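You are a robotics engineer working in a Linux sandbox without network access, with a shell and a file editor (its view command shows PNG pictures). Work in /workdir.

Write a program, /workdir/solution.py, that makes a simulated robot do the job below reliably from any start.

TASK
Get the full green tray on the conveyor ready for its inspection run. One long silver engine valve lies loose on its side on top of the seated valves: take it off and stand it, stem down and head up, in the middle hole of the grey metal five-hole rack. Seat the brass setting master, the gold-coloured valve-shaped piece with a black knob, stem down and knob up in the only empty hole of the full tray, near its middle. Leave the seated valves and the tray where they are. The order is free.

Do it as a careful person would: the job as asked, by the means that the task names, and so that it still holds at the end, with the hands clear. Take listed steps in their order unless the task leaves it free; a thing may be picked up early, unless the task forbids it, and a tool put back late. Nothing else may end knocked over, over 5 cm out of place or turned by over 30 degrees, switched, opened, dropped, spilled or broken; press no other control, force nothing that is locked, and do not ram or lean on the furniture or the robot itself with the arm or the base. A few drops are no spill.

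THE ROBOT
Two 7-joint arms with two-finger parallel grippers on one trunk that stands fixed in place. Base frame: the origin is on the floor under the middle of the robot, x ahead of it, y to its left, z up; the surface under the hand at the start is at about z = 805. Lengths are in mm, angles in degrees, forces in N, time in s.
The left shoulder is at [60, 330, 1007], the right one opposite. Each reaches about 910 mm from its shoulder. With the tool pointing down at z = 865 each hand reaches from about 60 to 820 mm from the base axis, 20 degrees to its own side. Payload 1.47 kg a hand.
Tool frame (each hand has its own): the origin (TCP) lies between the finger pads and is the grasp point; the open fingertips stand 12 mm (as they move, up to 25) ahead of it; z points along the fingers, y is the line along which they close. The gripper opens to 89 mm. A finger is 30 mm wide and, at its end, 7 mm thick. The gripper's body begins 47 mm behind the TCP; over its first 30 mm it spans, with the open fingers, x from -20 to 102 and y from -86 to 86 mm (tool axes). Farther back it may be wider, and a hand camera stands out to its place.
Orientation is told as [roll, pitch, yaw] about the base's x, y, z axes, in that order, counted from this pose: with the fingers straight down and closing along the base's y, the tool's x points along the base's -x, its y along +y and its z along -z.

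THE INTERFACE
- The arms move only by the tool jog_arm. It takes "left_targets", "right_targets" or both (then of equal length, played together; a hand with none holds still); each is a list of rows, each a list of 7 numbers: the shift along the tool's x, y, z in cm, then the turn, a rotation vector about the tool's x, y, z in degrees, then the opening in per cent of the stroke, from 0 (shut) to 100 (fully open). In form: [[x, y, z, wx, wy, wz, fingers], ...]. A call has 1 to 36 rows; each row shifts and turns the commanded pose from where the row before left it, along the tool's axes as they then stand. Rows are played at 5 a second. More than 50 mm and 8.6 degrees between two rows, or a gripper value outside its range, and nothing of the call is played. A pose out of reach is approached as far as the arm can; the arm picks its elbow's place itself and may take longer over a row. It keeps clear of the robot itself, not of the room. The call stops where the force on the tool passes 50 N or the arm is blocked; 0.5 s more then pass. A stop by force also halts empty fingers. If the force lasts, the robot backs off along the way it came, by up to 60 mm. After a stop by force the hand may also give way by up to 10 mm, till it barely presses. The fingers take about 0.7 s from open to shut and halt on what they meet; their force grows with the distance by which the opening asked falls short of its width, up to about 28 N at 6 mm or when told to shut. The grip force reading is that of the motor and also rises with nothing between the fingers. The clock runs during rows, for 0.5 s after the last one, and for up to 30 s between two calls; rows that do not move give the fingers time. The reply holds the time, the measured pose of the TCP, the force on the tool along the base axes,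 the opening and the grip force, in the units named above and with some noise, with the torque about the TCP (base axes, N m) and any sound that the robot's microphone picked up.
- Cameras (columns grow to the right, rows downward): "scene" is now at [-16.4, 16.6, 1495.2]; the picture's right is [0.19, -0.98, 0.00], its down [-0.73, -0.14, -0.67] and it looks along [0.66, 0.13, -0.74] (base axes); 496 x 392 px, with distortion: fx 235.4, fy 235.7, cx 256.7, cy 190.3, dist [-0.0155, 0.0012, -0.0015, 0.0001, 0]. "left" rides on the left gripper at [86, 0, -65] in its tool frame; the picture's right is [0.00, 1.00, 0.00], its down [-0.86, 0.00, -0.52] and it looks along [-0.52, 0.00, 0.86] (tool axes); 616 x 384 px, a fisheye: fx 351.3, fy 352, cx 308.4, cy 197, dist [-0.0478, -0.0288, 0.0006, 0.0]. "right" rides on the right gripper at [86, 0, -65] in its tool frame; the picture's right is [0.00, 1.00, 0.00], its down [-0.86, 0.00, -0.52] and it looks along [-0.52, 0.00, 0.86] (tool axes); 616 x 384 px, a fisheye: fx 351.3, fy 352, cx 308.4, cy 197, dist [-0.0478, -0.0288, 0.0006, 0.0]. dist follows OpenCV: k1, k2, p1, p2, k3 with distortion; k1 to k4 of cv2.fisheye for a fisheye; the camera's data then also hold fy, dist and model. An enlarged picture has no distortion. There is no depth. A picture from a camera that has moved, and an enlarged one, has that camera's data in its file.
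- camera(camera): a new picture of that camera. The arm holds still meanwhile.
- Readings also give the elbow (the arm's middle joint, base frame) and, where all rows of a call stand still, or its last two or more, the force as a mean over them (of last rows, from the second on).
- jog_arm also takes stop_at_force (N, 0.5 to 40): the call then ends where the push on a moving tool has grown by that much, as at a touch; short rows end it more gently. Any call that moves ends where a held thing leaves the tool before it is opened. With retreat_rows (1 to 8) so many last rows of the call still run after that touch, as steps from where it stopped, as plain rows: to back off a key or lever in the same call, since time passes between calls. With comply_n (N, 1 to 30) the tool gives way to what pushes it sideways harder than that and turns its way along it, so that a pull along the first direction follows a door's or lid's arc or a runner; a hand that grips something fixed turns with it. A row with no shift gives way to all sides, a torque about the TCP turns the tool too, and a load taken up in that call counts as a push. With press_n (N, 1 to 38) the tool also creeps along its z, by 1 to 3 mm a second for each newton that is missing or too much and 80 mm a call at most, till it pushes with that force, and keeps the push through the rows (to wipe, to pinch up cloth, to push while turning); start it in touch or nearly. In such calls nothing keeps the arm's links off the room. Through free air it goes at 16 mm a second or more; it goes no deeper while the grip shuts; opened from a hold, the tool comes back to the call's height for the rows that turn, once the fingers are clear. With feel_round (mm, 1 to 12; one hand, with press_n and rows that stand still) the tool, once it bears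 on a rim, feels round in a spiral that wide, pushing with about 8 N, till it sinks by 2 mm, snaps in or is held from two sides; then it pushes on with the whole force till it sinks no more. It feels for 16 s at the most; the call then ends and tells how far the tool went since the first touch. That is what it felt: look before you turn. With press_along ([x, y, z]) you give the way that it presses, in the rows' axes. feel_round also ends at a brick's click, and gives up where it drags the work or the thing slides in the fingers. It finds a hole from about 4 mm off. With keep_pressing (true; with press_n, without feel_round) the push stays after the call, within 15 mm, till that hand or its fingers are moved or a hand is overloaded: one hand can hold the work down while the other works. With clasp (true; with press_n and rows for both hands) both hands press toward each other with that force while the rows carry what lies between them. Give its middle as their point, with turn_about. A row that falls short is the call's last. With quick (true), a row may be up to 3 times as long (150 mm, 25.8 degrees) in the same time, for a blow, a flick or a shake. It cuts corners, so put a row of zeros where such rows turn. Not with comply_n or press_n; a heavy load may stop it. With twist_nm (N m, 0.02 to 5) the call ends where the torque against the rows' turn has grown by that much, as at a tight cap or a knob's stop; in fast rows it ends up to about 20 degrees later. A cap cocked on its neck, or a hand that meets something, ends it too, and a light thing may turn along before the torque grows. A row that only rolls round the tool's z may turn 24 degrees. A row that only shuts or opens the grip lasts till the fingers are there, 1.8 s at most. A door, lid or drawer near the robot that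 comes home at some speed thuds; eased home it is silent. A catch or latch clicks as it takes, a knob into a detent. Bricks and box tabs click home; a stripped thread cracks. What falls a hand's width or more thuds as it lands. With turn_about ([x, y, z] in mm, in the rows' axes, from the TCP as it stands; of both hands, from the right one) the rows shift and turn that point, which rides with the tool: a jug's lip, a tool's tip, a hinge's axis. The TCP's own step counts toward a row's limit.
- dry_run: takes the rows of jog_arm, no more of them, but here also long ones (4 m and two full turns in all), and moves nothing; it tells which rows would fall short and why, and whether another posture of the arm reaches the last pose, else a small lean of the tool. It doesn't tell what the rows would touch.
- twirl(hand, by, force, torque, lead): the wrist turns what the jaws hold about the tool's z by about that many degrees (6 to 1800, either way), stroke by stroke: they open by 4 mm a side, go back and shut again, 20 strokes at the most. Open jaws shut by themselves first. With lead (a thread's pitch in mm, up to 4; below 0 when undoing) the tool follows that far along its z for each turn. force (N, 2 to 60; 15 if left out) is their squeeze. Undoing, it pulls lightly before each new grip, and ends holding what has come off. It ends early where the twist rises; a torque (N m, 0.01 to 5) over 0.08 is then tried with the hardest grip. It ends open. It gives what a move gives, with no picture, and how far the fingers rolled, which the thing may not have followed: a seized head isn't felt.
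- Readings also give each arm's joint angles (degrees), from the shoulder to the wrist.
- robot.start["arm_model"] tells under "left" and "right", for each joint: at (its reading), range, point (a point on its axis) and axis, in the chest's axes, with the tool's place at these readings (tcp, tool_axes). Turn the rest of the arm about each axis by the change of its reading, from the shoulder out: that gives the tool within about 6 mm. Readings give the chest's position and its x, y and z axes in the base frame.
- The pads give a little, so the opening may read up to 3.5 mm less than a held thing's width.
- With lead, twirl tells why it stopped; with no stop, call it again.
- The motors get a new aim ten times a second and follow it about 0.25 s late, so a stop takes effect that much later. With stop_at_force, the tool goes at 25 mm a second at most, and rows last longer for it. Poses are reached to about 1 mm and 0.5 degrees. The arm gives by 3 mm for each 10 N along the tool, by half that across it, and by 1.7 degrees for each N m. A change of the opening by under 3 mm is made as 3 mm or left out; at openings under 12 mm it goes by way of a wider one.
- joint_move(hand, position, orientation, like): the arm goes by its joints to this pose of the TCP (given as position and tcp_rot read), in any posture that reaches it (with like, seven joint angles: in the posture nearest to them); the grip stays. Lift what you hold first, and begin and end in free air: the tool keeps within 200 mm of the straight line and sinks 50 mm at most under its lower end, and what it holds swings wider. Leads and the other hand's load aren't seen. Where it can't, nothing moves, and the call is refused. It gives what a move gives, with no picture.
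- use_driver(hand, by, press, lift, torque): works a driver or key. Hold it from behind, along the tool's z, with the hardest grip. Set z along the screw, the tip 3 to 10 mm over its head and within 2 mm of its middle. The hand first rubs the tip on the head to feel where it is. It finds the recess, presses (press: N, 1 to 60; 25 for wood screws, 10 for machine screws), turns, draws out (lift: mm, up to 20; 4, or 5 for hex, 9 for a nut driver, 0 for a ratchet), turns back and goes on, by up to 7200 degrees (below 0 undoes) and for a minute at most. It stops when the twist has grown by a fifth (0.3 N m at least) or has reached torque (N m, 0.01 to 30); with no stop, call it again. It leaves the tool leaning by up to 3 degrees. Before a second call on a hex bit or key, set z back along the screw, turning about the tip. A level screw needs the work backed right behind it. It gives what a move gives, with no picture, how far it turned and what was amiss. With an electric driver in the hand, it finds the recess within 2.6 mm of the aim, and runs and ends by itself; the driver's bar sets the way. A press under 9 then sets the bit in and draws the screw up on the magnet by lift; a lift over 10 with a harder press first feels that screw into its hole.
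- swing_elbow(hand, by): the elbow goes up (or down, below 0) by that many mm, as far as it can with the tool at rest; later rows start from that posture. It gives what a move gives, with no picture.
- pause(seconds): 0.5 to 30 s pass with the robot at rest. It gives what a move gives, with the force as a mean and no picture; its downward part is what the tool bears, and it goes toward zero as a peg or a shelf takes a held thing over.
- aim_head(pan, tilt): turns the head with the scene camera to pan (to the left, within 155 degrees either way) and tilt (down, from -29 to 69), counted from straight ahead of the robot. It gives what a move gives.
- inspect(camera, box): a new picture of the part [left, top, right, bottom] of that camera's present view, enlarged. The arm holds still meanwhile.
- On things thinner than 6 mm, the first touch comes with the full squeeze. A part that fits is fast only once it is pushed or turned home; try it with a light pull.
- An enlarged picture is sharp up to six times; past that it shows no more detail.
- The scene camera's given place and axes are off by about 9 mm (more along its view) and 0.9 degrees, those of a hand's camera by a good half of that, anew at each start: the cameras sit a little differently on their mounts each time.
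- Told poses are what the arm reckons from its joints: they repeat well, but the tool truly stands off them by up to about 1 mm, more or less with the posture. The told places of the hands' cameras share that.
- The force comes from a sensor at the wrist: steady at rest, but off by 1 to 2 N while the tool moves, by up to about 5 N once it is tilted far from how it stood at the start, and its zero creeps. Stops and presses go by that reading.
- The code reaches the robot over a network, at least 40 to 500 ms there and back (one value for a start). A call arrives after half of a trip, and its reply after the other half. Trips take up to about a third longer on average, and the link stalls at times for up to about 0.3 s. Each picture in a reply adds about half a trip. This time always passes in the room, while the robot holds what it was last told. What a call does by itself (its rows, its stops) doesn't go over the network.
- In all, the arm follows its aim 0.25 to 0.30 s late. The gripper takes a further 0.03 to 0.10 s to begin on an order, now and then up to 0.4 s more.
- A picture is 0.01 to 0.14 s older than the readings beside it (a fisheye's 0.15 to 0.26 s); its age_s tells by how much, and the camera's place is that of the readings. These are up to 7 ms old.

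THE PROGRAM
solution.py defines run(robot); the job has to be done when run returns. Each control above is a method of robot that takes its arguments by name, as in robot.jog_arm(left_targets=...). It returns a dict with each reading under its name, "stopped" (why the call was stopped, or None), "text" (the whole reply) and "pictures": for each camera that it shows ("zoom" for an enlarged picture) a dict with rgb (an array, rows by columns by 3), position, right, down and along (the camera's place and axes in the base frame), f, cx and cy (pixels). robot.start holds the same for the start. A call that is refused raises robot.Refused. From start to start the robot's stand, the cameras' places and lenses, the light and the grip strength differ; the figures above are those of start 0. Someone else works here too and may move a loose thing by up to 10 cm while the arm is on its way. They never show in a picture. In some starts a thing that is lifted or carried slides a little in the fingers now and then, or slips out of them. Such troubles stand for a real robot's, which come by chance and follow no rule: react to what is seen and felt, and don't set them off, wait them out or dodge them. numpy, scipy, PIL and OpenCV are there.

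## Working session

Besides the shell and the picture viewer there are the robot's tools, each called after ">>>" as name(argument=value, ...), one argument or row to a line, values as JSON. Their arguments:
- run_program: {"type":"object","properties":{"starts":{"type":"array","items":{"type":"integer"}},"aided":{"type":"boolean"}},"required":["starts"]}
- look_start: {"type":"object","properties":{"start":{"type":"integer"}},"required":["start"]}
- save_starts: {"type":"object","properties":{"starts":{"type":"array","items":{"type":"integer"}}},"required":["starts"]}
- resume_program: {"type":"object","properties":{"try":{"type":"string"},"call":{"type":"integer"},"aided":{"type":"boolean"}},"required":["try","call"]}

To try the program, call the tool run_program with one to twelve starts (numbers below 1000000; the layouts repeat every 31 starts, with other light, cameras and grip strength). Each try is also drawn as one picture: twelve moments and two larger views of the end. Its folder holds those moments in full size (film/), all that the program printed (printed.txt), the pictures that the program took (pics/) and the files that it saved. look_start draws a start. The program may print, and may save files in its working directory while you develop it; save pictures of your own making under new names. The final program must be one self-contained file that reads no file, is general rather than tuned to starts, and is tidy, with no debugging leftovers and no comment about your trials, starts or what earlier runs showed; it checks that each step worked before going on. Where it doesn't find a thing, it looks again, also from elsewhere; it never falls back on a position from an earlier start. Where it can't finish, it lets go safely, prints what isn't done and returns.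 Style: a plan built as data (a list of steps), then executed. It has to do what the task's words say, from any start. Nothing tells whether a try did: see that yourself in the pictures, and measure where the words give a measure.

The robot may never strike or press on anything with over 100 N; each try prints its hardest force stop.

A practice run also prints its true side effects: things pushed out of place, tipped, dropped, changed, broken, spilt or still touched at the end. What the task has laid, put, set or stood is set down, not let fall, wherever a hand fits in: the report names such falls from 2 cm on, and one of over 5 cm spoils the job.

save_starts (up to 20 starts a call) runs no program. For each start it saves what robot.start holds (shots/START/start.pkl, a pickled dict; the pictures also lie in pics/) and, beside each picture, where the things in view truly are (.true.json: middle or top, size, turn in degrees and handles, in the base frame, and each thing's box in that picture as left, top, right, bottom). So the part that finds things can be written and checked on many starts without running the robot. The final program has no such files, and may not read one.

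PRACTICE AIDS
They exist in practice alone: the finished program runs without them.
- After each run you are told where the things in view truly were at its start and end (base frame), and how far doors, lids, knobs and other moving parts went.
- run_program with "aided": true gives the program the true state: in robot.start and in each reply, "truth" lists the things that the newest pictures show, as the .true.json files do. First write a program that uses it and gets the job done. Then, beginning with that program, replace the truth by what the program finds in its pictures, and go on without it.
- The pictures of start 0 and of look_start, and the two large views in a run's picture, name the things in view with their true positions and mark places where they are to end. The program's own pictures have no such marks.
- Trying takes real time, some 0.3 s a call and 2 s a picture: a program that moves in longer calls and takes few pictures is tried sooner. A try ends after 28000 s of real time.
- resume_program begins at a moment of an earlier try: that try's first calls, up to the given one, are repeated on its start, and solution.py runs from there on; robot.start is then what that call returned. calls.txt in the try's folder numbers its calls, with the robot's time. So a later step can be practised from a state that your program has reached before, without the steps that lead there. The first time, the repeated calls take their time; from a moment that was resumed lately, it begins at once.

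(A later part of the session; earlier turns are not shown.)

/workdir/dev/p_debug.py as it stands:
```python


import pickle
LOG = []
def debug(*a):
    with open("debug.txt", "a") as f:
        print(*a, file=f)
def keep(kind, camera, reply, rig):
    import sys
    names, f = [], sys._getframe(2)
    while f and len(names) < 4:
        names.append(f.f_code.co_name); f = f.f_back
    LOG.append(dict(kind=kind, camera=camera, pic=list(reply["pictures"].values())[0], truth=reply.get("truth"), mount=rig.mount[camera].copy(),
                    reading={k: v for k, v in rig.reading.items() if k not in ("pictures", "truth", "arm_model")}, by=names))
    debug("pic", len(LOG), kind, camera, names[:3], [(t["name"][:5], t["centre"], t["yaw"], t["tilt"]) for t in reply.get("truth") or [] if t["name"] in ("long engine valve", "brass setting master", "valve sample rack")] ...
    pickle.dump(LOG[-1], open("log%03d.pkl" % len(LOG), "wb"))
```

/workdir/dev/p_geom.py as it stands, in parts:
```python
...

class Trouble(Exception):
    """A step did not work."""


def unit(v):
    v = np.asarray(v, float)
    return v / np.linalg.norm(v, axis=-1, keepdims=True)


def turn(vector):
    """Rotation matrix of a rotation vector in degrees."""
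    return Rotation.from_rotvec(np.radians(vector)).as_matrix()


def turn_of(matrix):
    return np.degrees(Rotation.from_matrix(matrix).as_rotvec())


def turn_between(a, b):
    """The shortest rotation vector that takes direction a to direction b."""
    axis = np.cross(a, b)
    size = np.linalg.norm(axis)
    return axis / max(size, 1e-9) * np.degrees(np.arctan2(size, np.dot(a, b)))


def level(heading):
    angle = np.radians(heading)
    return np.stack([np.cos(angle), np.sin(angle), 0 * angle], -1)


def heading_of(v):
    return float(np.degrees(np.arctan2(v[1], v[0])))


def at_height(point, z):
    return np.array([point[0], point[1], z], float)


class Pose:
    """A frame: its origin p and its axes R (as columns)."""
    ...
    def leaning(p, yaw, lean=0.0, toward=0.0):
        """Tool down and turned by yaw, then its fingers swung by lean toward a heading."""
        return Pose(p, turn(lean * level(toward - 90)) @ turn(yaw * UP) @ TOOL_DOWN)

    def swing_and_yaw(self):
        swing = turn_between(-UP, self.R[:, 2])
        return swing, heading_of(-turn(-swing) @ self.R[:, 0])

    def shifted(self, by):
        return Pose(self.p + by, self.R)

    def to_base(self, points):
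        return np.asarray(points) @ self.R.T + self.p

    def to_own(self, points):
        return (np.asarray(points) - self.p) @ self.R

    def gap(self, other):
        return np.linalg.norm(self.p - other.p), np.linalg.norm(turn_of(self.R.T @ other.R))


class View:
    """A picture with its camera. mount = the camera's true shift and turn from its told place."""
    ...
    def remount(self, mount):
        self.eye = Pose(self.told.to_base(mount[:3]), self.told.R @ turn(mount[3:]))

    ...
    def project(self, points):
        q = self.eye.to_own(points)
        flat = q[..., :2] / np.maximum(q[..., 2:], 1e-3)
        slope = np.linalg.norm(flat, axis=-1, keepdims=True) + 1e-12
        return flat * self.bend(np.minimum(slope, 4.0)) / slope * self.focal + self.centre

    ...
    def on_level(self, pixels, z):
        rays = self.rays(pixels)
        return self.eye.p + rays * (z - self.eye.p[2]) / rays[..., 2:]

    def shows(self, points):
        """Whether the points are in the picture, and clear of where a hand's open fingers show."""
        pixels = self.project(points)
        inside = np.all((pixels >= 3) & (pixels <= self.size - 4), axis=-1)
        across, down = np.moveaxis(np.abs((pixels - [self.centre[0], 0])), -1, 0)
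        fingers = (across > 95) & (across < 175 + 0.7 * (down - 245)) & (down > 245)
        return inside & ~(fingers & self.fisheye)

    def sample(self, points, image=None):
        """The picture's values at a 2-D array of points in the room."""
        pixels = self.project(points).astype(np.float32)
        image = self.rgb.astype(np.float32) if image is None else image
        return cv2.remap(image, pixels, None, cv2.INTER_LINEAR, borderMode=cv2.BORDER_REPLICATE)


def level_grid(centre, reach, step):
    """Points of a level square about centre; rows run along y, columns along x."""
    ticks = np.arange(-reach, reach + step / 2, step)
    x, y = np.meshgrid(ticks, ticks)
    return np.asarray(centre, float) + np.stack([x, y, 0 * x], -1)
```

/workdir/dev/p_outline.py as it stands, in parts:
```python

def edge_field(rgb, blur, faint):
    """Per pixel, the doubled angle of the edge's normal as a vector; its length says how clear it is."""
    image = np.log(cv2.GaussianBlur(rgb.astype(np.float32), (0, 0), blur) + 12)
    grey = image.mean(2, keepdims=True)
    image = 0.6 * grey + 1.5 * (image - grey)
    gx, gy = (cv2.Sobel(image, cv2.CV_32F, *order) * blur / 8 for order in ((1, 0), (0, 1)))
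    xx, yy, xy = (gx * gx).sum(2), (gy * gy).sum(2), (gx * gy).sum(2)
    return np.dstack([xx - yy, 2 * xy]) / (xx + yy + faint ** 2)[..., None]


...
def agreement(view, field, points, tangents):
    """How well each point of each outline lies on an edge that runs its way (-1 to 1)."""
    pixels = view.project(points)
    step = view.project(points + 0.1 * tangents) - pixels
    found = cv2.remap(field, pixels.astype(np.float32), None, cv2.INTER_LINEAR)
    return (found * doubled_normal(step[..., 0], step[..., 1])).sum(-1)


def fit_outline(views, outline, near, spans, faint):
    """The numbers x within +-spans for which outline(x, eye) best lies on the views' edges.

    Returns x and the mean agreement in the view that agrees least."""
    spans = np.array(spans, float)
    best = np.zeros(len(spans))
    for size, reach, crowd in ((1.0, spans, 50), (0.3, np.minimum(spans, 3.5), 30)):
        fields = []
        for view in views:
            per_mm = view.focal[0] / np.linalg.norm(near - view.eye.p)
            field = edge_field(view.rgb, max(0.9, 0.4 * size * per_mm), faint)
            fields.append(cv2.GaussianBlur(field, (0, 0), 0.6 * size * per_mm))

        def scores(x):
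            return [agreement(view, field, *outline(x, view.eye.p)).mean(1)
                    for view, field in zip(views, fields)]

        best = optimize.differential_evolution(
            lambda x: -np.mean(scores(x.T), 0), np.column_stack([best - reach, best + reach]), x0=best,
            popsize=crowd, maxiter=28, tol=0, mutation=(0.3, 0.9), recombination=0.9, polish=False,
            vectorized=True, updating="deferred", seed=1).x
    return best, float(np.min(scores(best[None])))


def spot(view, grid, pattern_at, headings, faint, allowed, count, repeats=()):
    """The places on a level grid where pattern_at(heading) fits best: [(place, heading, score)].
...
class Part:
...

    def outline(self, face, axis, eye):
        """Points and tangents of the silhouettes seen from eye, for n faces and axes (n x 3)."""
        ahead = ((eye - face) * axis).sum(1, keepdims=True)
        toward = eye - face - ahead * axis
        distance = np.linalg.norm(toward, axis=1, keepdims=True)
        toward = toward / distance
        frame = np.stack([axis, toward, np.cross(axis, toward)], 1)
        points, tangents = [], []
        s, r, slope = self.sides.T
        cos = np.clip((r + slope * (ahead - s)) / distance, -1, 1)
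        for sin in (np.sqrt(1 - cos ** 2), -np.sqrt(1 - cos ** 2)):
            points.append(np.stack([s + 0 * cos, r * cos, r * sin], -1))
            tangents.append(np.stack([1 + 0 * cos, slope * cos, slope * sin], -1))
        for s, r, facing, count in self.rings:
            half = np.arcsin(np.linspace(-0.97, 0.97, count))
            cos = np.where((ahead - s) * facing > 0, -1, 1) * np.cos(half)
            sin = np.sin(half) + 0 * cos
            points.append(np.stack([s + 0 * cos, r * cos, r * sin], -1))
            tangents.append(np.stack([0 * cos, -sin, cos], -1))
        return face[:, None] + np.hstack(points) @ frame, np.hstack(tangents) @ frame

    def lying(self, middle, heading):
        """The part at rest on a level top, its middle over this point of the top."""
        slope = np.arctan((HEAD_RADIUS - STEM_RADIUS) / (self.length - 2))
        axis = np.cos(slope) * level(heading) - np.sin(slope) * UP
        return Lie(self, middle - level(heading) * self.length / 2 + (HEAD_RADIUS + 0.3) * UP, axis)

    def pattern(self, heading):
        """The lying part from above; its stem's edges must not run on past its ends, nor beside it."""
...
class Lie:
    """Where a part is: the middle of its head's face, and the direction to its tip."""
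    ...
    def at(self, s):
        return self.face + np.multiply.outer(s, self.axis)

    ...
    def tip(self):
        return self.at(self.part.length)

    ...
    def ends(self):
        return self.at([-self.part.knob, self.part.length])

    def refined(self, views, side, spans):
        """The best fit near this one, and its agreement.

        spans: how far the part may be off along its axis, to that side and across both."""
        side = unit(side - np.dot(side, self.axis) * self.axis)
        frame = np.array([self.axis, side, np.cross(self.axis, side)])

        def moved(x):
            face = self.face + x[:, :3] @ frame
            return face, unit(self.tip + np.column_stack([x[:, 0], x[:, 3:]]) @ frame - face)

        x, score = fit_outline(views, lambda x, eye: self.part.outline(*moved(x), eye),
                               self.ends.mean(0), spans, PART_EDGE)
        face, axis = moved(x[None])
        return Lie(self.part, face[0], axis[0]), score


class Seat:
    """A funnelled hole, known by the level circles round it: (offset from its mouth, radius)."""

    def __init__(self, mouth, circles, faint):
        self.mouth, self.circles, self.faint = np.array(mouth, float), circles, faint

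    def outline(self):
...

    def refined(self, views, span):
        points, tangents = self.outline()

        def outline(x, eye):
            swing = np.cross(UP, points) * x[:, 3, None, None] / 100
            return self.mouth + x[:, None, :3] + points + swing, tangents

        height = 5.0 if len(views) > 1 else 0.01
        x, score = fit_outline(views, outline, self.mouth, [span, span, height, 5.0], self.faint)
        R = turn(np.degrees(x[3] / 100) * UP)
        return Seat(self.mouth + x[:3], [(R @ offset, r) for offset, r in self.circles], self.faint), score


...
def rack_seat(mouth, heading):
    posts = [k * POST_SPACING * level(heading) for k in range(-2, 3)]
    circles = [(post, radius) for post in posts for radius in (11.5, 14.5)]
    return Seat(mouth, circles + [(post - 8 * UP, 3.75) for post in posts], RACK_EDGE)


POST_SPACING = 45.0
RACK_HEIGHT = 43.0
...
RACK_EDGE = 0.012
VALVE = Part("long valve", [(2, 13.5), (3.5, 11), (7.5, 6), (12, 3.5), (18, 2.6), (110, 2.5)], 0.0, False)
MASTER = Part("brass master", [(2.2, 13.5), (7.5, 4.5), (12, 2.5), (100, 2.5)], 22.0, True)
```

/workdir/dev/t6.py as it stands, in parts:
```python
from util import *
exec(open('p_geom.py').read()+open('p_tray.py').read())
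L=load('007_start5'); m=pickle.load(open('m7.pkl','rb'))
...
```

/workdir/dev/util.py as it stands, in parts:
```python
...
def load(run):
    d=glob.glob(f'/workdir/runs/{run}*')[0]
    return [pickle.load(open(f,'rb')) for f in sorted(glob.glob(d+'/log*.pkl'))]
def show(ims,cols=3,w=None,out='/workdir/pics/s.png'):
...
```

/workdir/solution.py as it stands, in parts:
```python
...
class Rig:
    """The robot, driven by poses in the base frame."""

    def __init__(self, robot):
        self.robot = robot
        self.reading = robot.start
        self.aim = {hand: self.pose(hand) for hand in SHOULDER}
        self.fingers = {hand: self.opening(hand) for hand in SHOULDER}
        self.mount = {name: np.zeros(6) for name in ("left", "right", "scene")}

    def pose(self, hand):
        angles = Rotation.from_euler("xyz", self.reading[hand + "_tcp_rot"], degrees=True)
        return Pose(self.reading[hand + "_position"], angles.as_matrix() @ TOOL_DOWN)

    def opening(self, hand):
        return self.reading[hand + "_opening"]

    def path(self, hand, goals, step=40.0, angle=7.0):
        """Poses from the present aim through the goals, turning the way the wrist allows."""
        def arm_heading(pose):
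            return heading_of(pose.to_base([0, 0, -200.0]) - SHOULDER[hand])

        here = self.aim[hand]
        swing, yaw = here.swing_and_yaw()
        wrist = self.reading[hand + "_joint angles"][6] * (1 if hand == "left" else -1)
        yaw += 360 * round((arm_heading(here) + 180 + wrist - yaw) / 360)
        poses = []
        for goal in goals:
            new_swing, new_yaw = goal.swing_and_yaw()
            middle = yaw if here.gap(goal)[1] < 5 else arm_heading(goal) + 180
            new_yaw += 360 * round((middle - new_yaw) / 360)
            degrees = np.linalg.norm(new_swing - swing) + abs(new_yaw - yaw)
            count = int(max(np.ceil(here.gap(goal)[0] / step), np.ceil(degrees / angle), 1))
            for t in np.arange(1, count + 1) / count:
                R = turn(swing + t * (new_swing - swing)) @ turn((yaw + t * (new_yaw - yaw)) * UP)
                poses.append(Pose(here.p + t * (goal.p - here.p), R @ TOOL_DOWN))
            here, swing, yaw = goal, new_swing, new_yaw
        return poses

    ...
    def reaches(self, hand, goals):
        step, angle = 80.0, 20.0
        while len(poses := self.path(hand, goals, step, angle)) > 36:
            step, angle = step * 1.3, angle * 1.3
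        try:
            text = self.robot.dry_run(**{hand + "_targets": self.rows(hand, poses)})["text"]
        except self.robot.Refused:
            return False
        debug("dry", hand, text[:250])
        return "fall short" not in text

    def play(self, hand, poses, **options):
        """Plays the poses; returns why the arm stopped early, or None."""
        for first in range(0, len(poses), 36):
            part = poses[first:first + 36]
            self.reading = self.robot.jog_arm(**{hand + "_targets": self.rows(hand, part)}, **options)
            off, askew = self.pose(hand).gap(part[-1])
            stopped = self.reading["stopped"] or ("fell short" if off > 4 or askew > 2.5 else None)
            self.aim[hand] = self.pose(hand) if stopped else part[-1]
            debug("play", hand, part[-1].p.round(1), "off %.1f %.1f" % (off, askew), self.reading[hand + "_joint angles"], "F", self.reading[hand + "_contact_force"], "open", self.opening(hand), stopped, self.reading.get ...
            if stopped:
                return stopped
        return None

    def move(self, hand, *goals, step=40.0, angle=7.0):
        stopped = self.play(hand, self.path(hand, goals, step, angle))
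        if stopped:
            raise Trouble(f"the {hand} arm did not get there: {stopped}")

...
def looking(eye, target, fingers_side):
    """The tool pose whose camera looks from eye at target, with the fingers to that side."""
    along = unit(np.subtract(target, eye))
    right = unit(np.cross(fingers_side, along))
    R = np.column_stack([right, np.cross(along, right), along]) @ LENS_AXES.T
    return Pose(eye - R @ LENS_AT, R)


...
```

```bash
cd /workdir/dev && cat > p_tray.py <<'E'


# ---------------------------------------------------------------- the tray, and the cameras' true places

def metal_map(view, grid):
    """1 where the level grid shows something other than green plastic, 0 on the plastic."""
    green = view.sample(grid, greenness(view.rgb))
    plastic = green[green > 0.3]
    full = np.median(plastic) if plastic.size > 100 else 0.55
    return np.clip(0.5 + (0.58 - green / full) * 2.5, 0, 1)


def find_tray(view):
    """The middle of the largest green top within the arms' reach, or None."""
    grid = level_grid([650, 0, BENCH_Z + TRAY_HEIGHT], 600, 2.0)
    green = (view.sample(grid, greenness(view.rgb)) > 0.25) & view.shows(grid)
    labels, count = ndimage.label(ndimage.binary_closing(green, iterations=8))
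    areas = 4 * np.bincount(labels.ravel())[1:]
    if not count or areas.max() < 90000:
        return None
    return grid[labels == 1 + areas.argmax()].mean(0)


def find_heads(view, centre):
    """The middles of those seated heads that are seen whole and from well above."""
    grid = level_grid(centre, 300, 1.0)
    labels, _ = ndimage.label(metal_map(view, grid) > 0.5)
    middles = []
    for number, box in enumerate(ndimage.find_objects(labels), 1):
        points = grid[box][labels[box] == number]
        if not 400 < len(points) < 760:
            continue
        middle = points.mean(0)
        is_round = np.linalg.norm(points - middle, axis=1).max() < 1.17 * np.sqrt(len(points) / np.pi)
        if is_round and unit(view.eye.p - middle)[2] > 0.62 and view.shows(points).all():
            middles.append(middle)
    return np.reshape(middles, (-1, 3))


def number_heads(sightings):
    """Numbers the heads of several views, so that the same head has one number in all of them."""
    known, numbers = sightings[0], [np.arange(len(sightings[0]))]
    for points in sightings[1:]:
        tree = cKDTree(known)
        distance, nearest = tree.query(points)
        if (distance < 17).sum() > 4:
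            points = points + np.median((known[nearest] - points)[distance < 17], axis=0)
            distance, nearest = tree.query(points)
        new = distance > 12
        nearest[new] = len(known) + np.arange(new.sum())
        known = np.vstack([known, points[new]])
        numbers.append(nearest)
    return np.concatenate(numbers)


def finger_shift(views):
    """How far the camera has to be shifted for its open fingers to show where they are."""
    blend = copy.copy(views[0])
    blend.rgb = np.mean([view.rgb for view in views], 0)
    R = blend.told.R @ LENS_AXES.T
    tool = Pose(blend.told.p - R @ LENS_AT, R)
    edges = np.array([np.multiply(edge, [1, side, 1]) for edge in FINGER_EDGES for side in (1, -1)])
    points = tool.to_base(np.vstack([np.linspace(a, b, 14) for a, b in edges]))
    tangents = np.repeat(unit(edges[:, 1] - edges[:, 0]), 14, 0) @ R.T
    shift, score = fit_outline([blend], lambda x, eye: (points - (x @ blend.told.R.T)[:, None], tangents),
                               tool.p, [4, 4, 6], 0.08)
    debug("finger", shift, score)
    return shift if score > 0.4 else np.zeros(3)


def calibrate(views, centre):
    """Finds a hand camera's mount from its views of the tray and of its own fingers.

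    Returns the mount, the seated heads' places and how far the views still disagree (mm)."""
    seen = [(view, view.project(find_heads(view, centre))) for view in views]
    seen = sorted([pair for pair in seen if len(pair[1]) >= 8], key=lambda pair: -len(pair[1]))
    if len(seen) < 3:
        raise Trouble("too few views show the seated valves")

    def sightings(x):
        for view in views:
            view.remount(x[:6])
        return [view.on_level(pixels, x[6]) for view, pixels in seen]

    def scatter(x):
        points = np.vstack(sightings(x))
        heads = np.column_stack([np.bincount(numbers, axis) / np.bincount(numbers) for axis in points.T])
        return (points - heads[numbers])[:, :2], heads

    x = np.r_[np.zeros(6), centre[2]]
    for slack in (3.0, 3.0, 0.05):
        numbers, guess = number_heads(sightings(x)), np.r_[x[:3], 0, 0, 0, centre[2]]
        leeway = np.array([slack, slack, slack, 0.15, 0.15, 0.15, 1.0])
        x = optimize.least_squares(lambda x: np.r_[scatter(x)[0].ravel(), (x - guess) / leeway],
                                   x, loss="soft_l1", f_scale=1.5).x
        sightings(x)
        x[:3] += finger_shift(views)
    misfit, heads = scatter(x)
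    return x[:6], heads, float(np.median(np.linalg.norm(misfit, axis=1)))


class Tray:
    """The seated heads, which stand in a square pattern."""

    def __init__(self, heads):
        pairs = cKDTree(heads).query_pairs(1.1 * HEAD_SPACING, output_type="ndarray")
        links = heads[pairs[:, 0]] - heads[pairs[:, 1]]
        heading = np.degrees(np.angle(np.sum((links[:, 0] + 1j * links[:, 1]) ** 4))) / 4
        self.neighbours = np.array([HEAD_SPACING * (i * level(heading) + j * level(heading + 90))
                                    for i in (-1, 0, 1) for j in (-1, 0, 1) if i or j])
        self.heads = heads[np.bincount(pairs.ravel(), minlength=len(heads)) >= 2]
        self.low, self.high = self.heads.min(0), self.heads.max(0)
        self.centre = (self.low + self.high) / 2

    def covers(self, points, margin):
        return np.all((points > self.low - margin)[..., :2] & (points < self.high + margin)[..., :2], axis=-1)

    def empty_hole(self, view):
        """The green place of the pattern that has heads all round it, or None."""
        heads = find_heads(view, self.centre)
        if len(heads) < 8:
            return None
        votes = (heads[:, None] + self.neighbours).reshape(-1, 3)
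        for group in sorted(cKDTree(votes).query_ball_point(votes, 6.0), key=len, reverse=True):
            place = np.median(votes[group], axis=0)
            if len(group) >= 6 and metal_map(view, level_grid(place, 8, 1.0)).mean() < 0.45:
                return Seat(place, [(offset, 13.2) for offset in self.neighbours], TRAY_DEPTH, PART_EDGE)
        return None
E
python3 - <<'E'
s=open('p_geom.py').read()
a=s.index('UP = np'); b=s.index('class Trouble')
s='''"""Stands the loose engine valve in the rack's middle hole and seats the brass master in the tray.

The left hand does the handling. The right hand's camera watches each stem over its hole.
Lengths are in mm and angles in degrees, in the base frame unless said otherwise.
"""
import copy

'''+s[:a]+'''# The robot
WORKER, WATCHER = "left", "right"
SHOULDER = {"left": np.array([60.0, 330.0, 1007.0]), "right": np.array([60.0, -330.0, 1007.0])}
UP = np.array([0.0, 0.0, 1.0])
TOOL_DOWN = np.diag([-1.0, 1.0, -1.0])
STROKE = 88.8
LENS_AT = np.array([86.0, 0.0, -65.0])
LENS_AXES = np.array([[0, 1, 0], [-0.8557, 0, -0.5175], [-0.5175, 0, 0.8557]]).T
FINGER_REACH = 25.0      # from the TCP to the tips of nearly shut fingers
FINGER_HALF_WIDTH = 15.0
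FINGER_EDGES = [[(11, 44.4, 11.2), (-11, 44.4, 11.2)], [(-14.6, 44.4, 6), (-14.6, 44.4, -20)],
                [(14.2, 47, 10.6), (14.2, 50.6, 10.6)]]     # of an open finger, as its camera sees it
HAND_CORNERS = np.array([(x, side * y, z) for side in (1, -1) for x, y, z in [
    (-15, 30, -20), (15, 30, -20), (-20, 70, -47), (26, 70, -47), (102, 16, -52), (72, 16, -68),
    (-45, 45, -150), (45, 45, -150), (-55, 55, -280), (55, 55, -280)]], float)

# The things
BENCH_Z = 805.0
TRAY_HEIGHT = 124.0      # of the seated heads' rims over the bench
TRAY_DEPTH = 99.0        # how far the master's tip goes down below them
HEAD_SPACING = 33.1
HEAD_RADIUS, STEM_RADIUS, KNOB_RADIUS = 13.6, 2.5, 5.9
RACK_HEIGHT, RACK_DEPTH, POST_SPACING = 43.0, 35.0, 45.0

# Contrasts below which an edge counts as faint
PART_EDGE, RACK_EDGE = 0.03, 0.012


'''+s[b:]
s=s.replace('''def unit(v):''','''# ---------------------------------------------------------------- geometry

def unit(v):''')
open('p_geom.py','w').write(s)

s=open('p_outline.py').read()
s=s.replace('''def edge_field(''','''# ---------------------------------------------------------------- matching outlines to pictures

def greenness(rgb):
    """About 0.55 on the tray's plastic, in light or shade, and 0 on metal."""
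    r, g, b = np.moveaxis(cv2.GaussianBlur(rgb.astype(np.float32), (0, 0), 0.7), -1, 0)
    return (g - 0.5 * (r + b)) / (g + 8)


def edge_field(''')
s=s.replace('''    best = np.zeros(len(spans))
''','''    best = np.zeros(len(spans))
    shown = [view.shows(outline(best[None], view.eye.p)[0][0]) for view in views]
    if min(mask.mean() for mask in shown) < 0.4:
        return best, 0.0
''')
s=s.replace('''            return [agreement(view, field, *outline(x, view.eye.p)).mean(1)
                    for view, field in zip(views, fields)]''','''            return [agreement(view, field, *outline(x, view.eye.p))[:, mask].mean(1)
                    for view, field, mask in zip(views, fields, shown)]''')
s=s.replace('''    def outline(self, face, axis, eye):''','''    def without(self, start, end):
        """The same part with this stretch of its length left out of its outline."""
        part = copy.copy(self)
        part.sides = self.sides[(self.sides[:, 0] < start) | (self.sides[:, 0] > end)]
        part.rings = [ring for ring in self.rings if not start <= ring[0] <= end]
        return part

    def outline(self, face, axis, eye):''')
s=s.replace('''    def refined(self, views, side, spans):
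        """The best fit near this one, and its agreement.

        spans: how far the part may be off along its axis, to that side and across both."""
''','''    def within(self, pose):
        return Lie(self.part, pose.to_own(self.face), self.axis @ pose.R)

    def carried_by(self, pose):
        return Lie(self.part, pose.to_base(self.face), pose.R @ self.axis)

    def is_brass(self, view):
        """Whether the stem is much yellower than a grey thing would be."""
        r, _, b = np.median(view.sample(self.at(np.arange(4.0, self.part.length - 4))[None])[0], axis=0)
        debug("colour", self.part.name, r, b, (r - b) / (r + b + 8))
        return (r - b) / (r + b + 8) > 0.35

    def refined(self, views, side, spans, hidden=(-99, -99)):
        """The best fit near this one, and its agreement.

        spans: how far off it may be along its axis; its head to that side, and across; its tip likewise.
        hidden: the stretch of its length that does not show."""
        part = self.part.without(*hidden)
''')
s=s.replace("lambda x, eye: self.part.outline(*moved(x), eye),","lambda x, eye: part.outline(*moved(x), eye),")
s=s.replace('''    def __init__(self, mouth, circles, faint):
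        self.mouth, self.circles, self.faint = np.array(mouth, float), circles, faint
''','''    def __init__(self, mouth, circles, depth, faint):
        self.mouth, self.circles, self.depth, self.faint = np.array(mouth, float), circles, depth, faint

    @property
    def centres(self):
        return self.mouth + [offset for offset, _ in self.circles]
''')
s=s.replace('''        return Seat(self.mouth + x[:3], [(R @ offset, r) for offset, r in self.circles], self.faint), score''','''        circles = [(R @ offset, radius) for offset, radius in self.circles]
        return Seat(self.mouth + x[:3], circles, self.depth, self.faint), score''')
s=s.replace("for post in posts], RACK_EDGE)","for post in posts], RACK_DEPTH, RACK_EDGE)")
a=s.index('POST_SPACING = 45.0'); b=s.index('VALVE = Part')
s=s[:a]+s[b:]
open('p_outline.py','w').write(s)
E
cat > p_robot.py <<'E'


# ---------------------------------------------------------------- the robot

def hand_points(opening):
    """Corners of the fingers, the gripper and the wrist, in the tool frame."""
    reach = np.interp(opening, [27, 53, STROKE], [FINGER_REACH, 22.5, 12])
    tips = [(x, side * (opening / 2 + y), reach - back) for side in (1, -1) for y in (0, 7)
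            for x, back in ((-15, 3), (-12, 0), (12, 0), (15, 3))]
    return np.vstack([tips, HAND_CORNERS])


def looking(eye, target, fingers_side):
    """The tool pose whose camera looks from eye at target, with the fingers to that side."""
    along = unit(np.subtract(target, eye))
    right = unit(np.cross(fingers_side, along))
    R = np.column_stack([right, np.cross(along, right), along]) @ LENS_AXES.T
    return Pose(eye - R @ LENS_AT, R)


class Rig:
    """The robot, driven by poses in the base frame."""

    def __init__(self, robot):
        self.robot = robot
        self.reading = robot.start
        self.aim = {hand: self.pose(hand) for hand in SHOULDER}
        self.fingers = {hand: self.opening(hand) for hand in SHOULDER}
        self.mount = {camera: np.zeros(6) for camera in ("left", "right", "scene")}
        self.held = None    # the part in the worker's fingers, in its tool frame

    def pose(self, hand):
        angles = Rotation.from_euler("xyz", self.reading[hand + "_tcp_rot"], degrees=True)
        return Pose(self.reading[hand + "_position"], angles.as_matrix() @ TOOL_DOWN)

    def opening(self, hand):
        return self.reading[hand + "_opening"]

    def lowest(self, hand, pose):
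        """The height of the lowest point of the hand, and of what it holds, at this pose."""
        points = hand_points(self.opening(hand))
        if hand == WORKER and self.held:
            points = np.vstack([points, self.held.ends])
        return pose.to_base(points)[:, 2].min()

    def path(self, hand, goals, step=40.0, angle=7.0):
        """Poses from the present aim through the goals, turning the way the wrist allows."""
        def arm_heading(pose):
            return heading_of(pose.to_base([0, 0, -200.0]) - SHOULDER[hand])

        here = self.aim[hand]
        swing, yaw = here.swing_and_yaw()
        wrist = self.reading[hand + "_joint angles"][6] * (1 if hand == "left" else -1)
        yaw += 360 * round((arm_heading(here) + 180 + wrist - yaw) / 360)
        poses = []
        for goal in goals:
            new_swing, new_yaw = goal.swing_and_yaw()
            middle = yaw if here.gap(goal)[1] < 10 else arm_heading(goal) + 180
            new_yaw += 360 * round((middle - new_yaw) / 360)
            degrees = np.linalg.norm(new_swing - swing) + abs(new_yaw - yaw)
            count = int(max(np.ceil(here.gap(goal)[0] / step), np.ceil(degrees / angle), 1))
            for t in np.arange(1, count + 1) / count:
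                R = turn(swing + t * (new_swing - swing)) @ turn((yaw + t * (new_yaw - yaw)) * UP)
                poses.append(Pose(here.p + t * (goal.p - here.p), R @ TOOL_DOWN))
            here, swing, yaw = goal, new_swing, new_yaw
        return poses

    def route(self, hand, goal, floor):
        """Poses to the goal that stay over this height, but for going straight up and down at the ends."""
        def raised(pose):
            return pose.shifted(max(0.0, floor - self.lowest(hand, pose)) * UP)

        across = [raised(pose) for pose in [self.aim[hand], *self.path(hand, [goal], 60.0, 20.0)]]
        return [*across, goal]

    def rows(self, hand, poses):
        percent = min(100.0, 100 * self.fingers[hand] / STROKE)
        return [[*map(float, a.to_own(b.p) / 10), *map(float, turn_of(a.R.T @ b.R)), percent]
                for a, b in zip([self.aim[hand]] + poses, poses)]

    def reaches(self, hand, poses):
        """Whether the arm can pass through these poses, which lie close enough to be joined straight."""
        try:
            text = self.robot.dry_run(**{hand + "_targets": self.rows(hand, list(poses))})["text"]
        except self.robot.Refused as refusal:
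            debug("refused", refusal)
            return False
        debug("dry", hand, poses[-1].p.round(), text[:200])
        return "fall short" not in text

    def play(self, hand, poses, **options):
        """Plays the poses as rows; returns why the arm stopped early, or None."""
        for first in range(0, len(poses), 36):
            part = poses[first:first + 36]
            self.reading = self.robot.jog_arm(**{hand + "_targets": self.rows(hand, part)}, **options)
            off, askew = self.pose(hand).gap(part[-1])
            stopped = self.reading["stopped"] or ("it fell short" if off > 5 or askew > 3 else None)
            self.aim[hand] = self.pose(hand) if stopped else part[-1]
            debug("play", self.reading["time_s"], hand, part[-1].p.round(1), "off %.1f %.1f" % (off, askew), np.round(self.reading[hand + "_joint angles"]).astype(int), "F", self.reading[hand + "_contact_force"], "open", self.opening(WORKER), stopped, {k: v for k, v in self.reading.items() if "sound" in k or "hear" in k})
            self.check_hold()
            if stopped:
                return stopped
        return None

    def check_hold(self):
        if self.held and self.opening(WORKER) < 0.8:
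            name, self.held = self.held.part.name, None
            raise Trouble(f"the {name} slipped out of the fingers")

    def steps(self, hand, poses, step, angle=7.0):
        """The poses with as many between them as makes each row short enough."""
        fine = []
        for a, b in zip([self.aim[hand], *poses], poses):
            shift, twist = b.p - a.p, turn_of(a.R.T @ b.R)
            count = int(np.ceil(max(np.linalg.norm(shift) / step, np.linalg.norm(twist) / angle) - 1e-6))
            fine += [Pose(a.p + shift * k / count, a.R @ turn(twist * k / count)) for k in range(1, count + 1)]
        return fine

    def move(self, hand, poses, step=40.0):
        stopped = self.play(hand, self.steps(hand, poses, 25.0 if hand == WORKER and self.held else step))
        if stopped:
            raise Trouble(f"the {hand} arm did not get there: {stopped}")

    def travel(self, hand, goal, floor, then=()):
        """Goes to the goal if the arm reaches it and the poses in then; says whether it went."""
        route = self.route(hand, goal, floor)
        if not self.reaches(hand, [*route, *then]):
            return False
        self.move(hand, route)
        return True

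    def feel(self, goal, step, force):
        """Moves the worker slowly toward the goal; says whether a touch stopped it."""
        return bool(self.play(WORKER, self.steps(WORKER, [goal], step, 2.0), stop_at_force=force))

    def set_fingers(self, width):
        self.fingers[WORKER] = width
        self.play(WORKER, [self.aim[WORKER]] * 4)

    def picture(self, camera):
        reply = self.robot.camera(camera=camera)
        keep(camera, camera, reply, self)
        return View(reply["pictures"][camera], self.mount[camera])

    def close_up(self, hand, points, margin):
        """An enlarged picture from a hand's camera that holds these points, with some mm round them."""
        tool = self.pose(hand)
        right, down, along = (tool.R @ LENS_AXES).T
        wide = View(dict(self.robot.start["pictures"][hand], position=tool.to_base(LENS_AT),
                         right=right, down=down, along=along), self.mount[hand])
        pixels = wide.project(points)
        half = np.ptp(pixels, axis=0).max() / 2
        half += margin * wide.focal[0] / np.linalg.norm(np.mean(points, 0) - wide.eye.p)
        half = np.clip(half, 52, wide.size.min() / 2)
        middle = np.clip((pixels.min(0) + pixels.max(0)) / 2, half, wide.size - half)
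        self.robot.pause(seconds=0.5)
        reply = self.robot.inspect(camera=hand, box=[int(v) for v in (*(middle - half), *(middle + half))])
        keep("zoom", hand, reply, self)
        return View(reply["pictures"]["zoom"], self.mount[hand])
E
cat > p_job.py <<'E'


# ---------------------------------------------------------------- grips

SEATING_LEAN = 25.0      # of the fingers, from over the head, for a grip that lets the part be stood upright
OPEN_TO_PICK = 36.0


def grip_pose(lie, lean, camera_side, roll, by_knob):
    """The tool pose that takes a lying part between the fingertips.

    The fingers lean toward its tip by lean and about its length by roll.
    The camera is on its head's side (camera_side 1) or on its tip's side (-1)."""
    along = unit(at_height(lie.axis, 0))
    z = turn(roll * along) @ (np.sin(np.radians(lean)) * along - np.cos(np.radians(lean)) * UP)
    x = -camera_side * unit(along - np.dot(along, z) * z)
    R = np.column_stack([x, np.cross(z, x), z])
    tips = hand_points(OPEN_TO_PICK)[:16] @ R.T
    top = min(lie.face[2] - HEAD_RADIUS, lie.tip[2] - STEM_RADIUS)
    through = lie.at(-10.0 if by_knob else 40.0)
    sink = min((through[2] + tips[:, 2].min() - top - 2.5) / -z[2], 10.0 - FINGER_REACH)
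    p = through + sink * z
    if by_knob:
        p -= along * (((p + tips - lie.face) @ lie.axis).max() + 2.0)
    return Pose(p, R)


def pose_to_hold(held, tip, axis, R):
    """The tool pose, turned as little as may be from R, that brings the held part's tip and axis there."""
    R = turn(turn_between(R @ held.axis, axis)) @ R
    return Pose(tip - R @ held.tip, R)


# ---------------------------------------------------------------- the job

PARKED = {"left": Pose.leaning([330, 420, 1130], 130), "right": Pose.leaning([330, -380, 1130], -130)}
FREE_ABOVE = {"left": BENCH_Z + 165, "right": BENCH_Z + 265}    # heights over all that stands on each side

# Poses for calibrating each hand's camera: shift from the tray's middle; yaw, lean and its heading
CALIBRATION = {
    "left": [((-220, 0, 160), 20, 0, 0), ((-180, 60, 140), 90, 20, -10), ((-100, -45, 140), 180, 45, 0),
             ((-100, -95, 140), 250, 30, 0), ((-180, -45, 150), 310, 0, 0)],
    "right": [((-240, -195, 180), 5, 0, 0), ((-200, -195, 180), -60, 30, 90), ((-120, -115, 180), -150, 45, 30),
              ((-140, -115, 180), -230, 25, 30), ((-220, -225, 180), -280, 0, 0)]}


class Job:
    def __init__(self, robot):
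        self.rig = Rig(robot)
        self.tray_middle = self.tray = None
        self.last_seen = {}

    # ---- looking

    def park(self, hand):
        if self.rig.aim[hand].gap(PARKED[hand])[0] > 5 and not self.rig.travel(hand, PARKED[hand], FREE_ABOVE[hand]):
            raise Trouble(f"the {hand} arm cannot get out of the way")

    def clear_hands(self):
        for hand in SHOULDER:
            self.park(hand)

    def look(self, hand, target, distance, ways):
        """Points a hand's camera at the target from the first way that it reaches: (bearing, slant)."""
        home = heading_of(SHOULDER[hand] - target)
        for bearing, slant in ways:
            eye = target + distance * turn(slant * level(bearing + 90)) @ UP
            for twist in (0, 70, -70):
                pose = looking(eye, target, level(home + twist))
                rise = max(0.0, FREE_ABOVE[hand] - self.rig.lowest(hand, pose))
                pose = pose.shifted(rise * unit(eye - target) / np.cos(np.radians(slant)))
                if self.rig.travel(hand, pose, FREE_ABOVE[hand]):
                    return True
        return False

    def overview(self, hand, target):
        """A picture, from as straight above as may be, of some 150 mm round the target; or None."""
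        home = heading_of(SHOULDER[hand] - target)
        if not self.look(hand, target, 330, [(home, 5), (home, 20), (home, 35), (home + 180, 20)]):
            return None
        return self.rig.close_up(hand, [target], 150)

    def bench_places(self):
        x = self.tray.low[0] - 340
        return [np.array([x + dx, y, BENCH_Z]) for dx in (0, -100, 110) for y in (200, 30, -140, -310, 370, -480, 540)]

    def tray_places(self):
        return [self.tray.centre + [dx, dy, 0] for dx in (-70, 70) for dy in (-150, 0, 150)]

    def nearest_first(self, name, places):
        if name not in self.last_seen:
            return places
        last = self.last_seen[name]
        top = self.tray.centre[2] if self.tray.covers(last, 30) else BENCH_Z
        return [at_height(last, top), *sorted(places, key=lambda p: np.linalg.norm((p - last)[:2]))]

    def survey(self):
        """Finds the tray with the head's camera."""
        self.clear_hands()
        for pan in (5, 30, -20):
            self.rig.robot.aim_head(pan=pan, tilt=45)
            self.tray_middle = find_tray(self.rig.picture("scene"))
            debug("tray middle", self.tray_middle)
            if self.tray_middle is not None:
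                return
        raise Trouble("no green tray is in sight")

    def calibrate(self, hand):
        self.rig.mount[hand] = np.zeros(6)
        views = []
        for shift, *angles in CALIBRATION[hand]:
            if self.rig.travel(hand, Pose.leaning(self.tray_middle + shift, *angles), FREE_ABOVE[hand]):
                self.rig.robot.pause(seconds=0.5)
                views.append(self.rig.picture(hand))
        mount, heads, misfit = calibrate(views, self.tray_middle)
        debug("mount", hand, mount, len(heads), heads[0, 2], misfit)
        if misfit > 1.5:
            raise Trouble(f"the {hand} camera's views of the tray disagree by {misfit:.1f} mm")
        self.rig.mount[hand] = mount
        if hand == WORKER:
            self.tray = Tray(heads)
            debug("tray", self.tray.low, self.tray.high)
        else:
            self.park(hand)

    def find_rack(self):
        places = sorted(self.bench_places(), key=lambda p: np.linalg.norm(p - SHOULDER[WATCHER] - [300, 0, 0]))
        for place in self.nearest_first("rack", places):
            place = at_height(place, BENCH_Z + RACK_HEIGHT)
            if not self.look(WATCHER, place, 330, [(0, 25), (45, 25), (-90, 25), (180, 25)]):
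                continue
            self.rig.robot.pause(seconds=0.5)
            view = self.rig.picture(WATCHER)
            for mouth, heading, score in spot(view, level_grid(place, 220, 1.5), rack_pattern,
                                              np.arange(0, 180, 2.0), RACK_EDGE, 1, 2):
                seat = rack_seat(mouth, heading)
                near = self.rig.close_up(WATCHER, seat.centres, 25)
                seat, fit = seat.refined([near], 6)
                posts = [Seat(seat.mouth, seat.circles[k:k + 2], 0, RACK_EDGE).agreement(near) for k in range(0, 10, 2)]
                debug("rack", mouth, heading, score, seat.mouth, fit, np.round(posts, 2))
                if fit > 0.5 and min(posts) > 0.3:
                    self.last_seen["rack"] = seat.mouth
                    return seat
        raise Trouble("the rack is not in sight")

    def find_hole(self):
        if "hole" in self.last_seen:
            return self.last_seen["hole"]
        self.park(WATCHER)
        for place in [self.tray.centre - [40, 0, 0], *self.tray_places()]:
            view = self.overview(WORKER, place)
            seat = view and self.tray.empty_hole(view)
            if seat:
                debug("hole", seat.mouth)
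                self.last_seen["hole"] = seat
                return seat
        raise Trouble("the tray's empty hole is not in sight")

    def sight(self, part, view, place):
        """The part, if it lies in this overview of the tray or the bench."""
        on_tray = place[2] > BENCH_Z + 60
        grid = level_grid(place + 4 * UP, 190, 1.0)
        allowed = self.tray.covers(grid, 25) if on_tray else 1
        repeats = self.tray.neighbours if on_tray else ()
        found = []
        for middle, heading, score in spot(view, grid, part.pattern, np.arange(0, 360, 3.0), PART_EDGE, allowed, 3, repeats):
            debug("spot", part.name, middle, heading, score)
            if score < 0.2:
                break
            for flip in (0, 180):
                lie, fit = part.lying(at_height(middle, place[2]), heading + flip).refined([view], UP, [30, 1, 12, 1, 12])
                debug("   fit", lie.face, lie.tip, fit)
                found.append((fit, lie))
            fit, lie = max(found, key=lambda pair: pair[0])
            if fit > 0.5 and view.shows(lie.ends).all() and lie.is_brass(view) == part.brass:
                return lie
            found = []
        return None

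    def find(self, part):
        """Where the loose part lies, and the two pictures that tell it."""
        self.park(WATCHER)
        self.rig.set_fingers(STROKE)
        tray, bench = self.tray_places(), self.bench_places()
        for place in self.nearest_first(part.name, bench + tray if part.brass else tray + bench):
            view = self.overview(WORKER, place)
            lie = view and self.sight(part, view, place)
            if not lie:
                continue
            middle, views = lie.ends.mean(0), []
            self.last_seen[part.name] = middle
            home, across = heading_of(SHOULDER[WORKER] - middle), heading_of(lie.axis) + 90
            for side in (across, across + 180):
                toward = [heading_of(level(side) + pull * level(home)) for pull in (0.3, 0.9, 2.0)]
                if self.look(WORKER, middle, 220, [*zip(toward, (25, 35, 40))]):
                    views.append(self.rig.close_up(WORKER, lie.ends, 25))
            views = views if len(views) == 2 else [view, *views]
            lie, fit = lie.refined(views, UP, [8, 6, 6, 6, 6])
            debug("found", part.name, lie.face, lie.tip, fit)
            if fit < 0.4:
                raise Trouble(f"the {part.name} is no longer where it was seen")
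            return lie, views
        raise Trouble(f"the {part.name} is not in sight")

    # ---- handling

    def pick(self, lie, views, styles):
        """Picks the part up with the first of these grips that is in reach; says whether one was."""
        rig = self.rig
        for style in styles:
            grip = grip_pose(lie, *style)
            top = min(lie.face[2] - HEAD_RADIUS, lie.tip[2] - STEM_RADIUS)
            if grip.to_base(HAND_CORNERS)[:, 2].min() < top + 15:
                continue
            if rig.travel(WORKER, grip.shifted(80 * UP), FREE_ABOVE[WORKER], then=[grip]):
                break
        else:
            return False
        lie, fit = lie.refined([*views, rig.close_up(WORKER, lie.ends, 20)], UP, [3, 2, 3, 2, 3])
        debug("hover", style, lie.face, lie.tip, fit)
        if fit < 0.3:
            raise Trouble(f"the {lie.part.name} has moved")
        grip = grip_pose(lie, *style)
        rig.set_fingers(OPEN_TO_PICK)
        if rig.feel(grip.shifted(8 * UP), 5.0, 6.0):
            raise Trouble("the fingers met something on the way down")
        if rig.feel(grip, 1.5, 5.0):
            rig.move(WORKER, [rig.aim[WORKER].shifted(1.5 * UP)])
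        rig.set_fingers(0.0)
        width = 2 * (KNOB_RADIUS if style[-1] else STEM_RADIUS)
        if not width - 4.2 < rig.opening(WORKER) < width + 1.5:
            raise Trouble(f"the fingers shut to {rig.opening(WORKER)} mm, not on the {lie.part.name}")
        held = lie.within(rig.pose(WORKER))
        debug("held", held.face, held.axis)
        rig.held = Lie(lie.part, held.face * [1, 0, 1], held.axis * [1, 0, 1])
        rig.move(WORKER, [rig.aim[WORKER].shifted(25 * UP)])
        return True

    def let_go(self, away):
        self.rig.held = None
        self.rig.set_fingers(45.0)
        self.rig.move(WORKER, [self.rig.aim[WORKER].shifted(away)], 15.0)

    def clear_spot(self):
        """A bare place on the bench where a part can lie, head to the right, and be gripped anew."""
        footprint = np.array([(x, y, 0) for x in range(-70, 71, 4) for y in range(-140, 81, 4)])[None]
        for place in self.bench_places()[:2]:
            self.look(WORKER, place, 330, [(heading_of(SHOULDER[WORKER] - place), 5), (0, 20)])
            self.rig.robot.pause(seconds=0.5)
            view = self.rig.picture(WORKER)
            clutter = np.linalg.norm(edge_field(view.rgb, 1.2, 0.05), axis=2)
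            spots = level_grid(place, 100, 20.0).reshape(-1, 3)
            spots = [p for p in spots if view.shows(p + footprint).all()]
            counts = [(view.sample(p + footprint, clutter) > 0.35).sum() + np.linalg.norm(p - place) / 200 for p in spots]
            debug("spots", len(spots), np.sort(counts)[:5])
            if spots and min(counts) < 3:
                return spots[int(np.argmin(counts))]
        raise Trouble("the bench has no bare place")

    def lay_down(self, place):
        rig = self.rig
        lie = rig.held.part.lying(place, 90.0)
        now = rig.held.carried_by(rig.aim[WORKER])
        R = turn((90.0 - heading_of(now.axis)) * UP) @ rig.aim[WORKER].R
        goal = pose_to_hold(rig.held, lie.tip, lie.axis, R)
        floor = FREE_ABOVE[WORKER] if now.face[2] > BENCH_Z + 100 else BENCH_Z + 60
        if not rig.travel(WORKER, goal.shifted(25 * UP), floor, then=[goal]):
            raise Trouble("the bare place on the bench is out of reach")
        rig.feel(goal.shifted(-2 * UP), 1.5, 3.0)
        self.last_seen[lie.part.name] = place
        self.let_go(60 * UP)

    def take(self, part):
        """Gets the part into a grip in which it can be stood upright, by way of the bench if need be."""
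        for _ in range(2):
            lie, views = self.find(part)
            if self.pick(lie, views, [(SEATING_LEAN, 1, 0, bool(part.knob))]):
                return
            place = self.clear_spot()
            away = np.sign(np.cross(lie.axis, -UP) @ (lie.face - SHOULDER[WORKER]))
            styles = [(lean, side, roll * away, False) for roll in (0, 15, 25)
                      for lean in (0, -15, 15, -30, 30, -45) for side in (1, -1)]
            if not self.pick(lie, views, styles):
                raise Trouble(f"the {part.name} is out of reach")
            self.lay_down(place)
        raise Trouble(f"the {part.name} cannot be gripped so as to stand it up")

    def watch(self, seat, top, bearing):
        """Two of the watcher's pictures, from either side of this bearing, of the seat and what is over it."""
        points = np.vstack([seat.centres, at_height(seat.mouth, top)])
        target = at_height(seat.mouth, (seat.mouth[2] + top) / 2)
        turns = [-25, 25]
        if self.rig.pose(WATCHER).to_base(LENS_AT) @ level(bearing + 90) > target @ level(bearing + 90):
            turns.reverse()
        views = []
        for by in turns:
            if not self.look(WATCHER, target, 300, [(bearing + k * by, slant) for k in (1, 0.5) for slant in (45, 55, 35)]):
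                raise Trouble("the watching hand cannot get a view of the hole")
            views.append(self.rig.close_up(WATCHER, points, 20))
        return views

    def insert(self, seat):
        rig, part = self.rig, self.rig.held.part
        self.park(WATCHER)
        outward = heading_of(seat.mouth - SHOULDER[WORKER])
        floor = max(seat.mouth[2], rig.lowest(WORKER, rig.aim[WORKER]) - 10) + 30
        for heading in (min(outward, -35), outward - 10, outward + 15):
            R = Pose.leaning(seat.mouth, heading + 180, 58, heading).R
            over, home = (pose_to_hold(rig.held, seat.mouth + h * UP, -UP, R) for h in (25, -seat.depth))
            if rig.travel(WORKER, over, floor, then=[home]):
                break
        else:
            raise Trouble("the hole is out of reach")
        bearing = heading - 90 if seat.mouth[2] > BENCH_Z + 100 else heading + 80
        for _ in range(4):
            views = self.watch(seat, seat.mouth[2] + 30 + part.length, bearing)
            seat, fit = seat.refined(views, 7)
            debug("seat", seat.mouth, fit)
            if fit < 0.35:
                raise Trouble("the hole is no longer where it was seen")
            tool, hidden = rig.pose(WORKER), (-30, -1) if part.knob else (22, 58)
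            for spans in ([12, 3, 8, 3, 12], [30, 4, 30, 4, 55]):
                lie, fit = rig.held.carried_by(tool).refined(views, tool.R[:, 1], spans, hidden)
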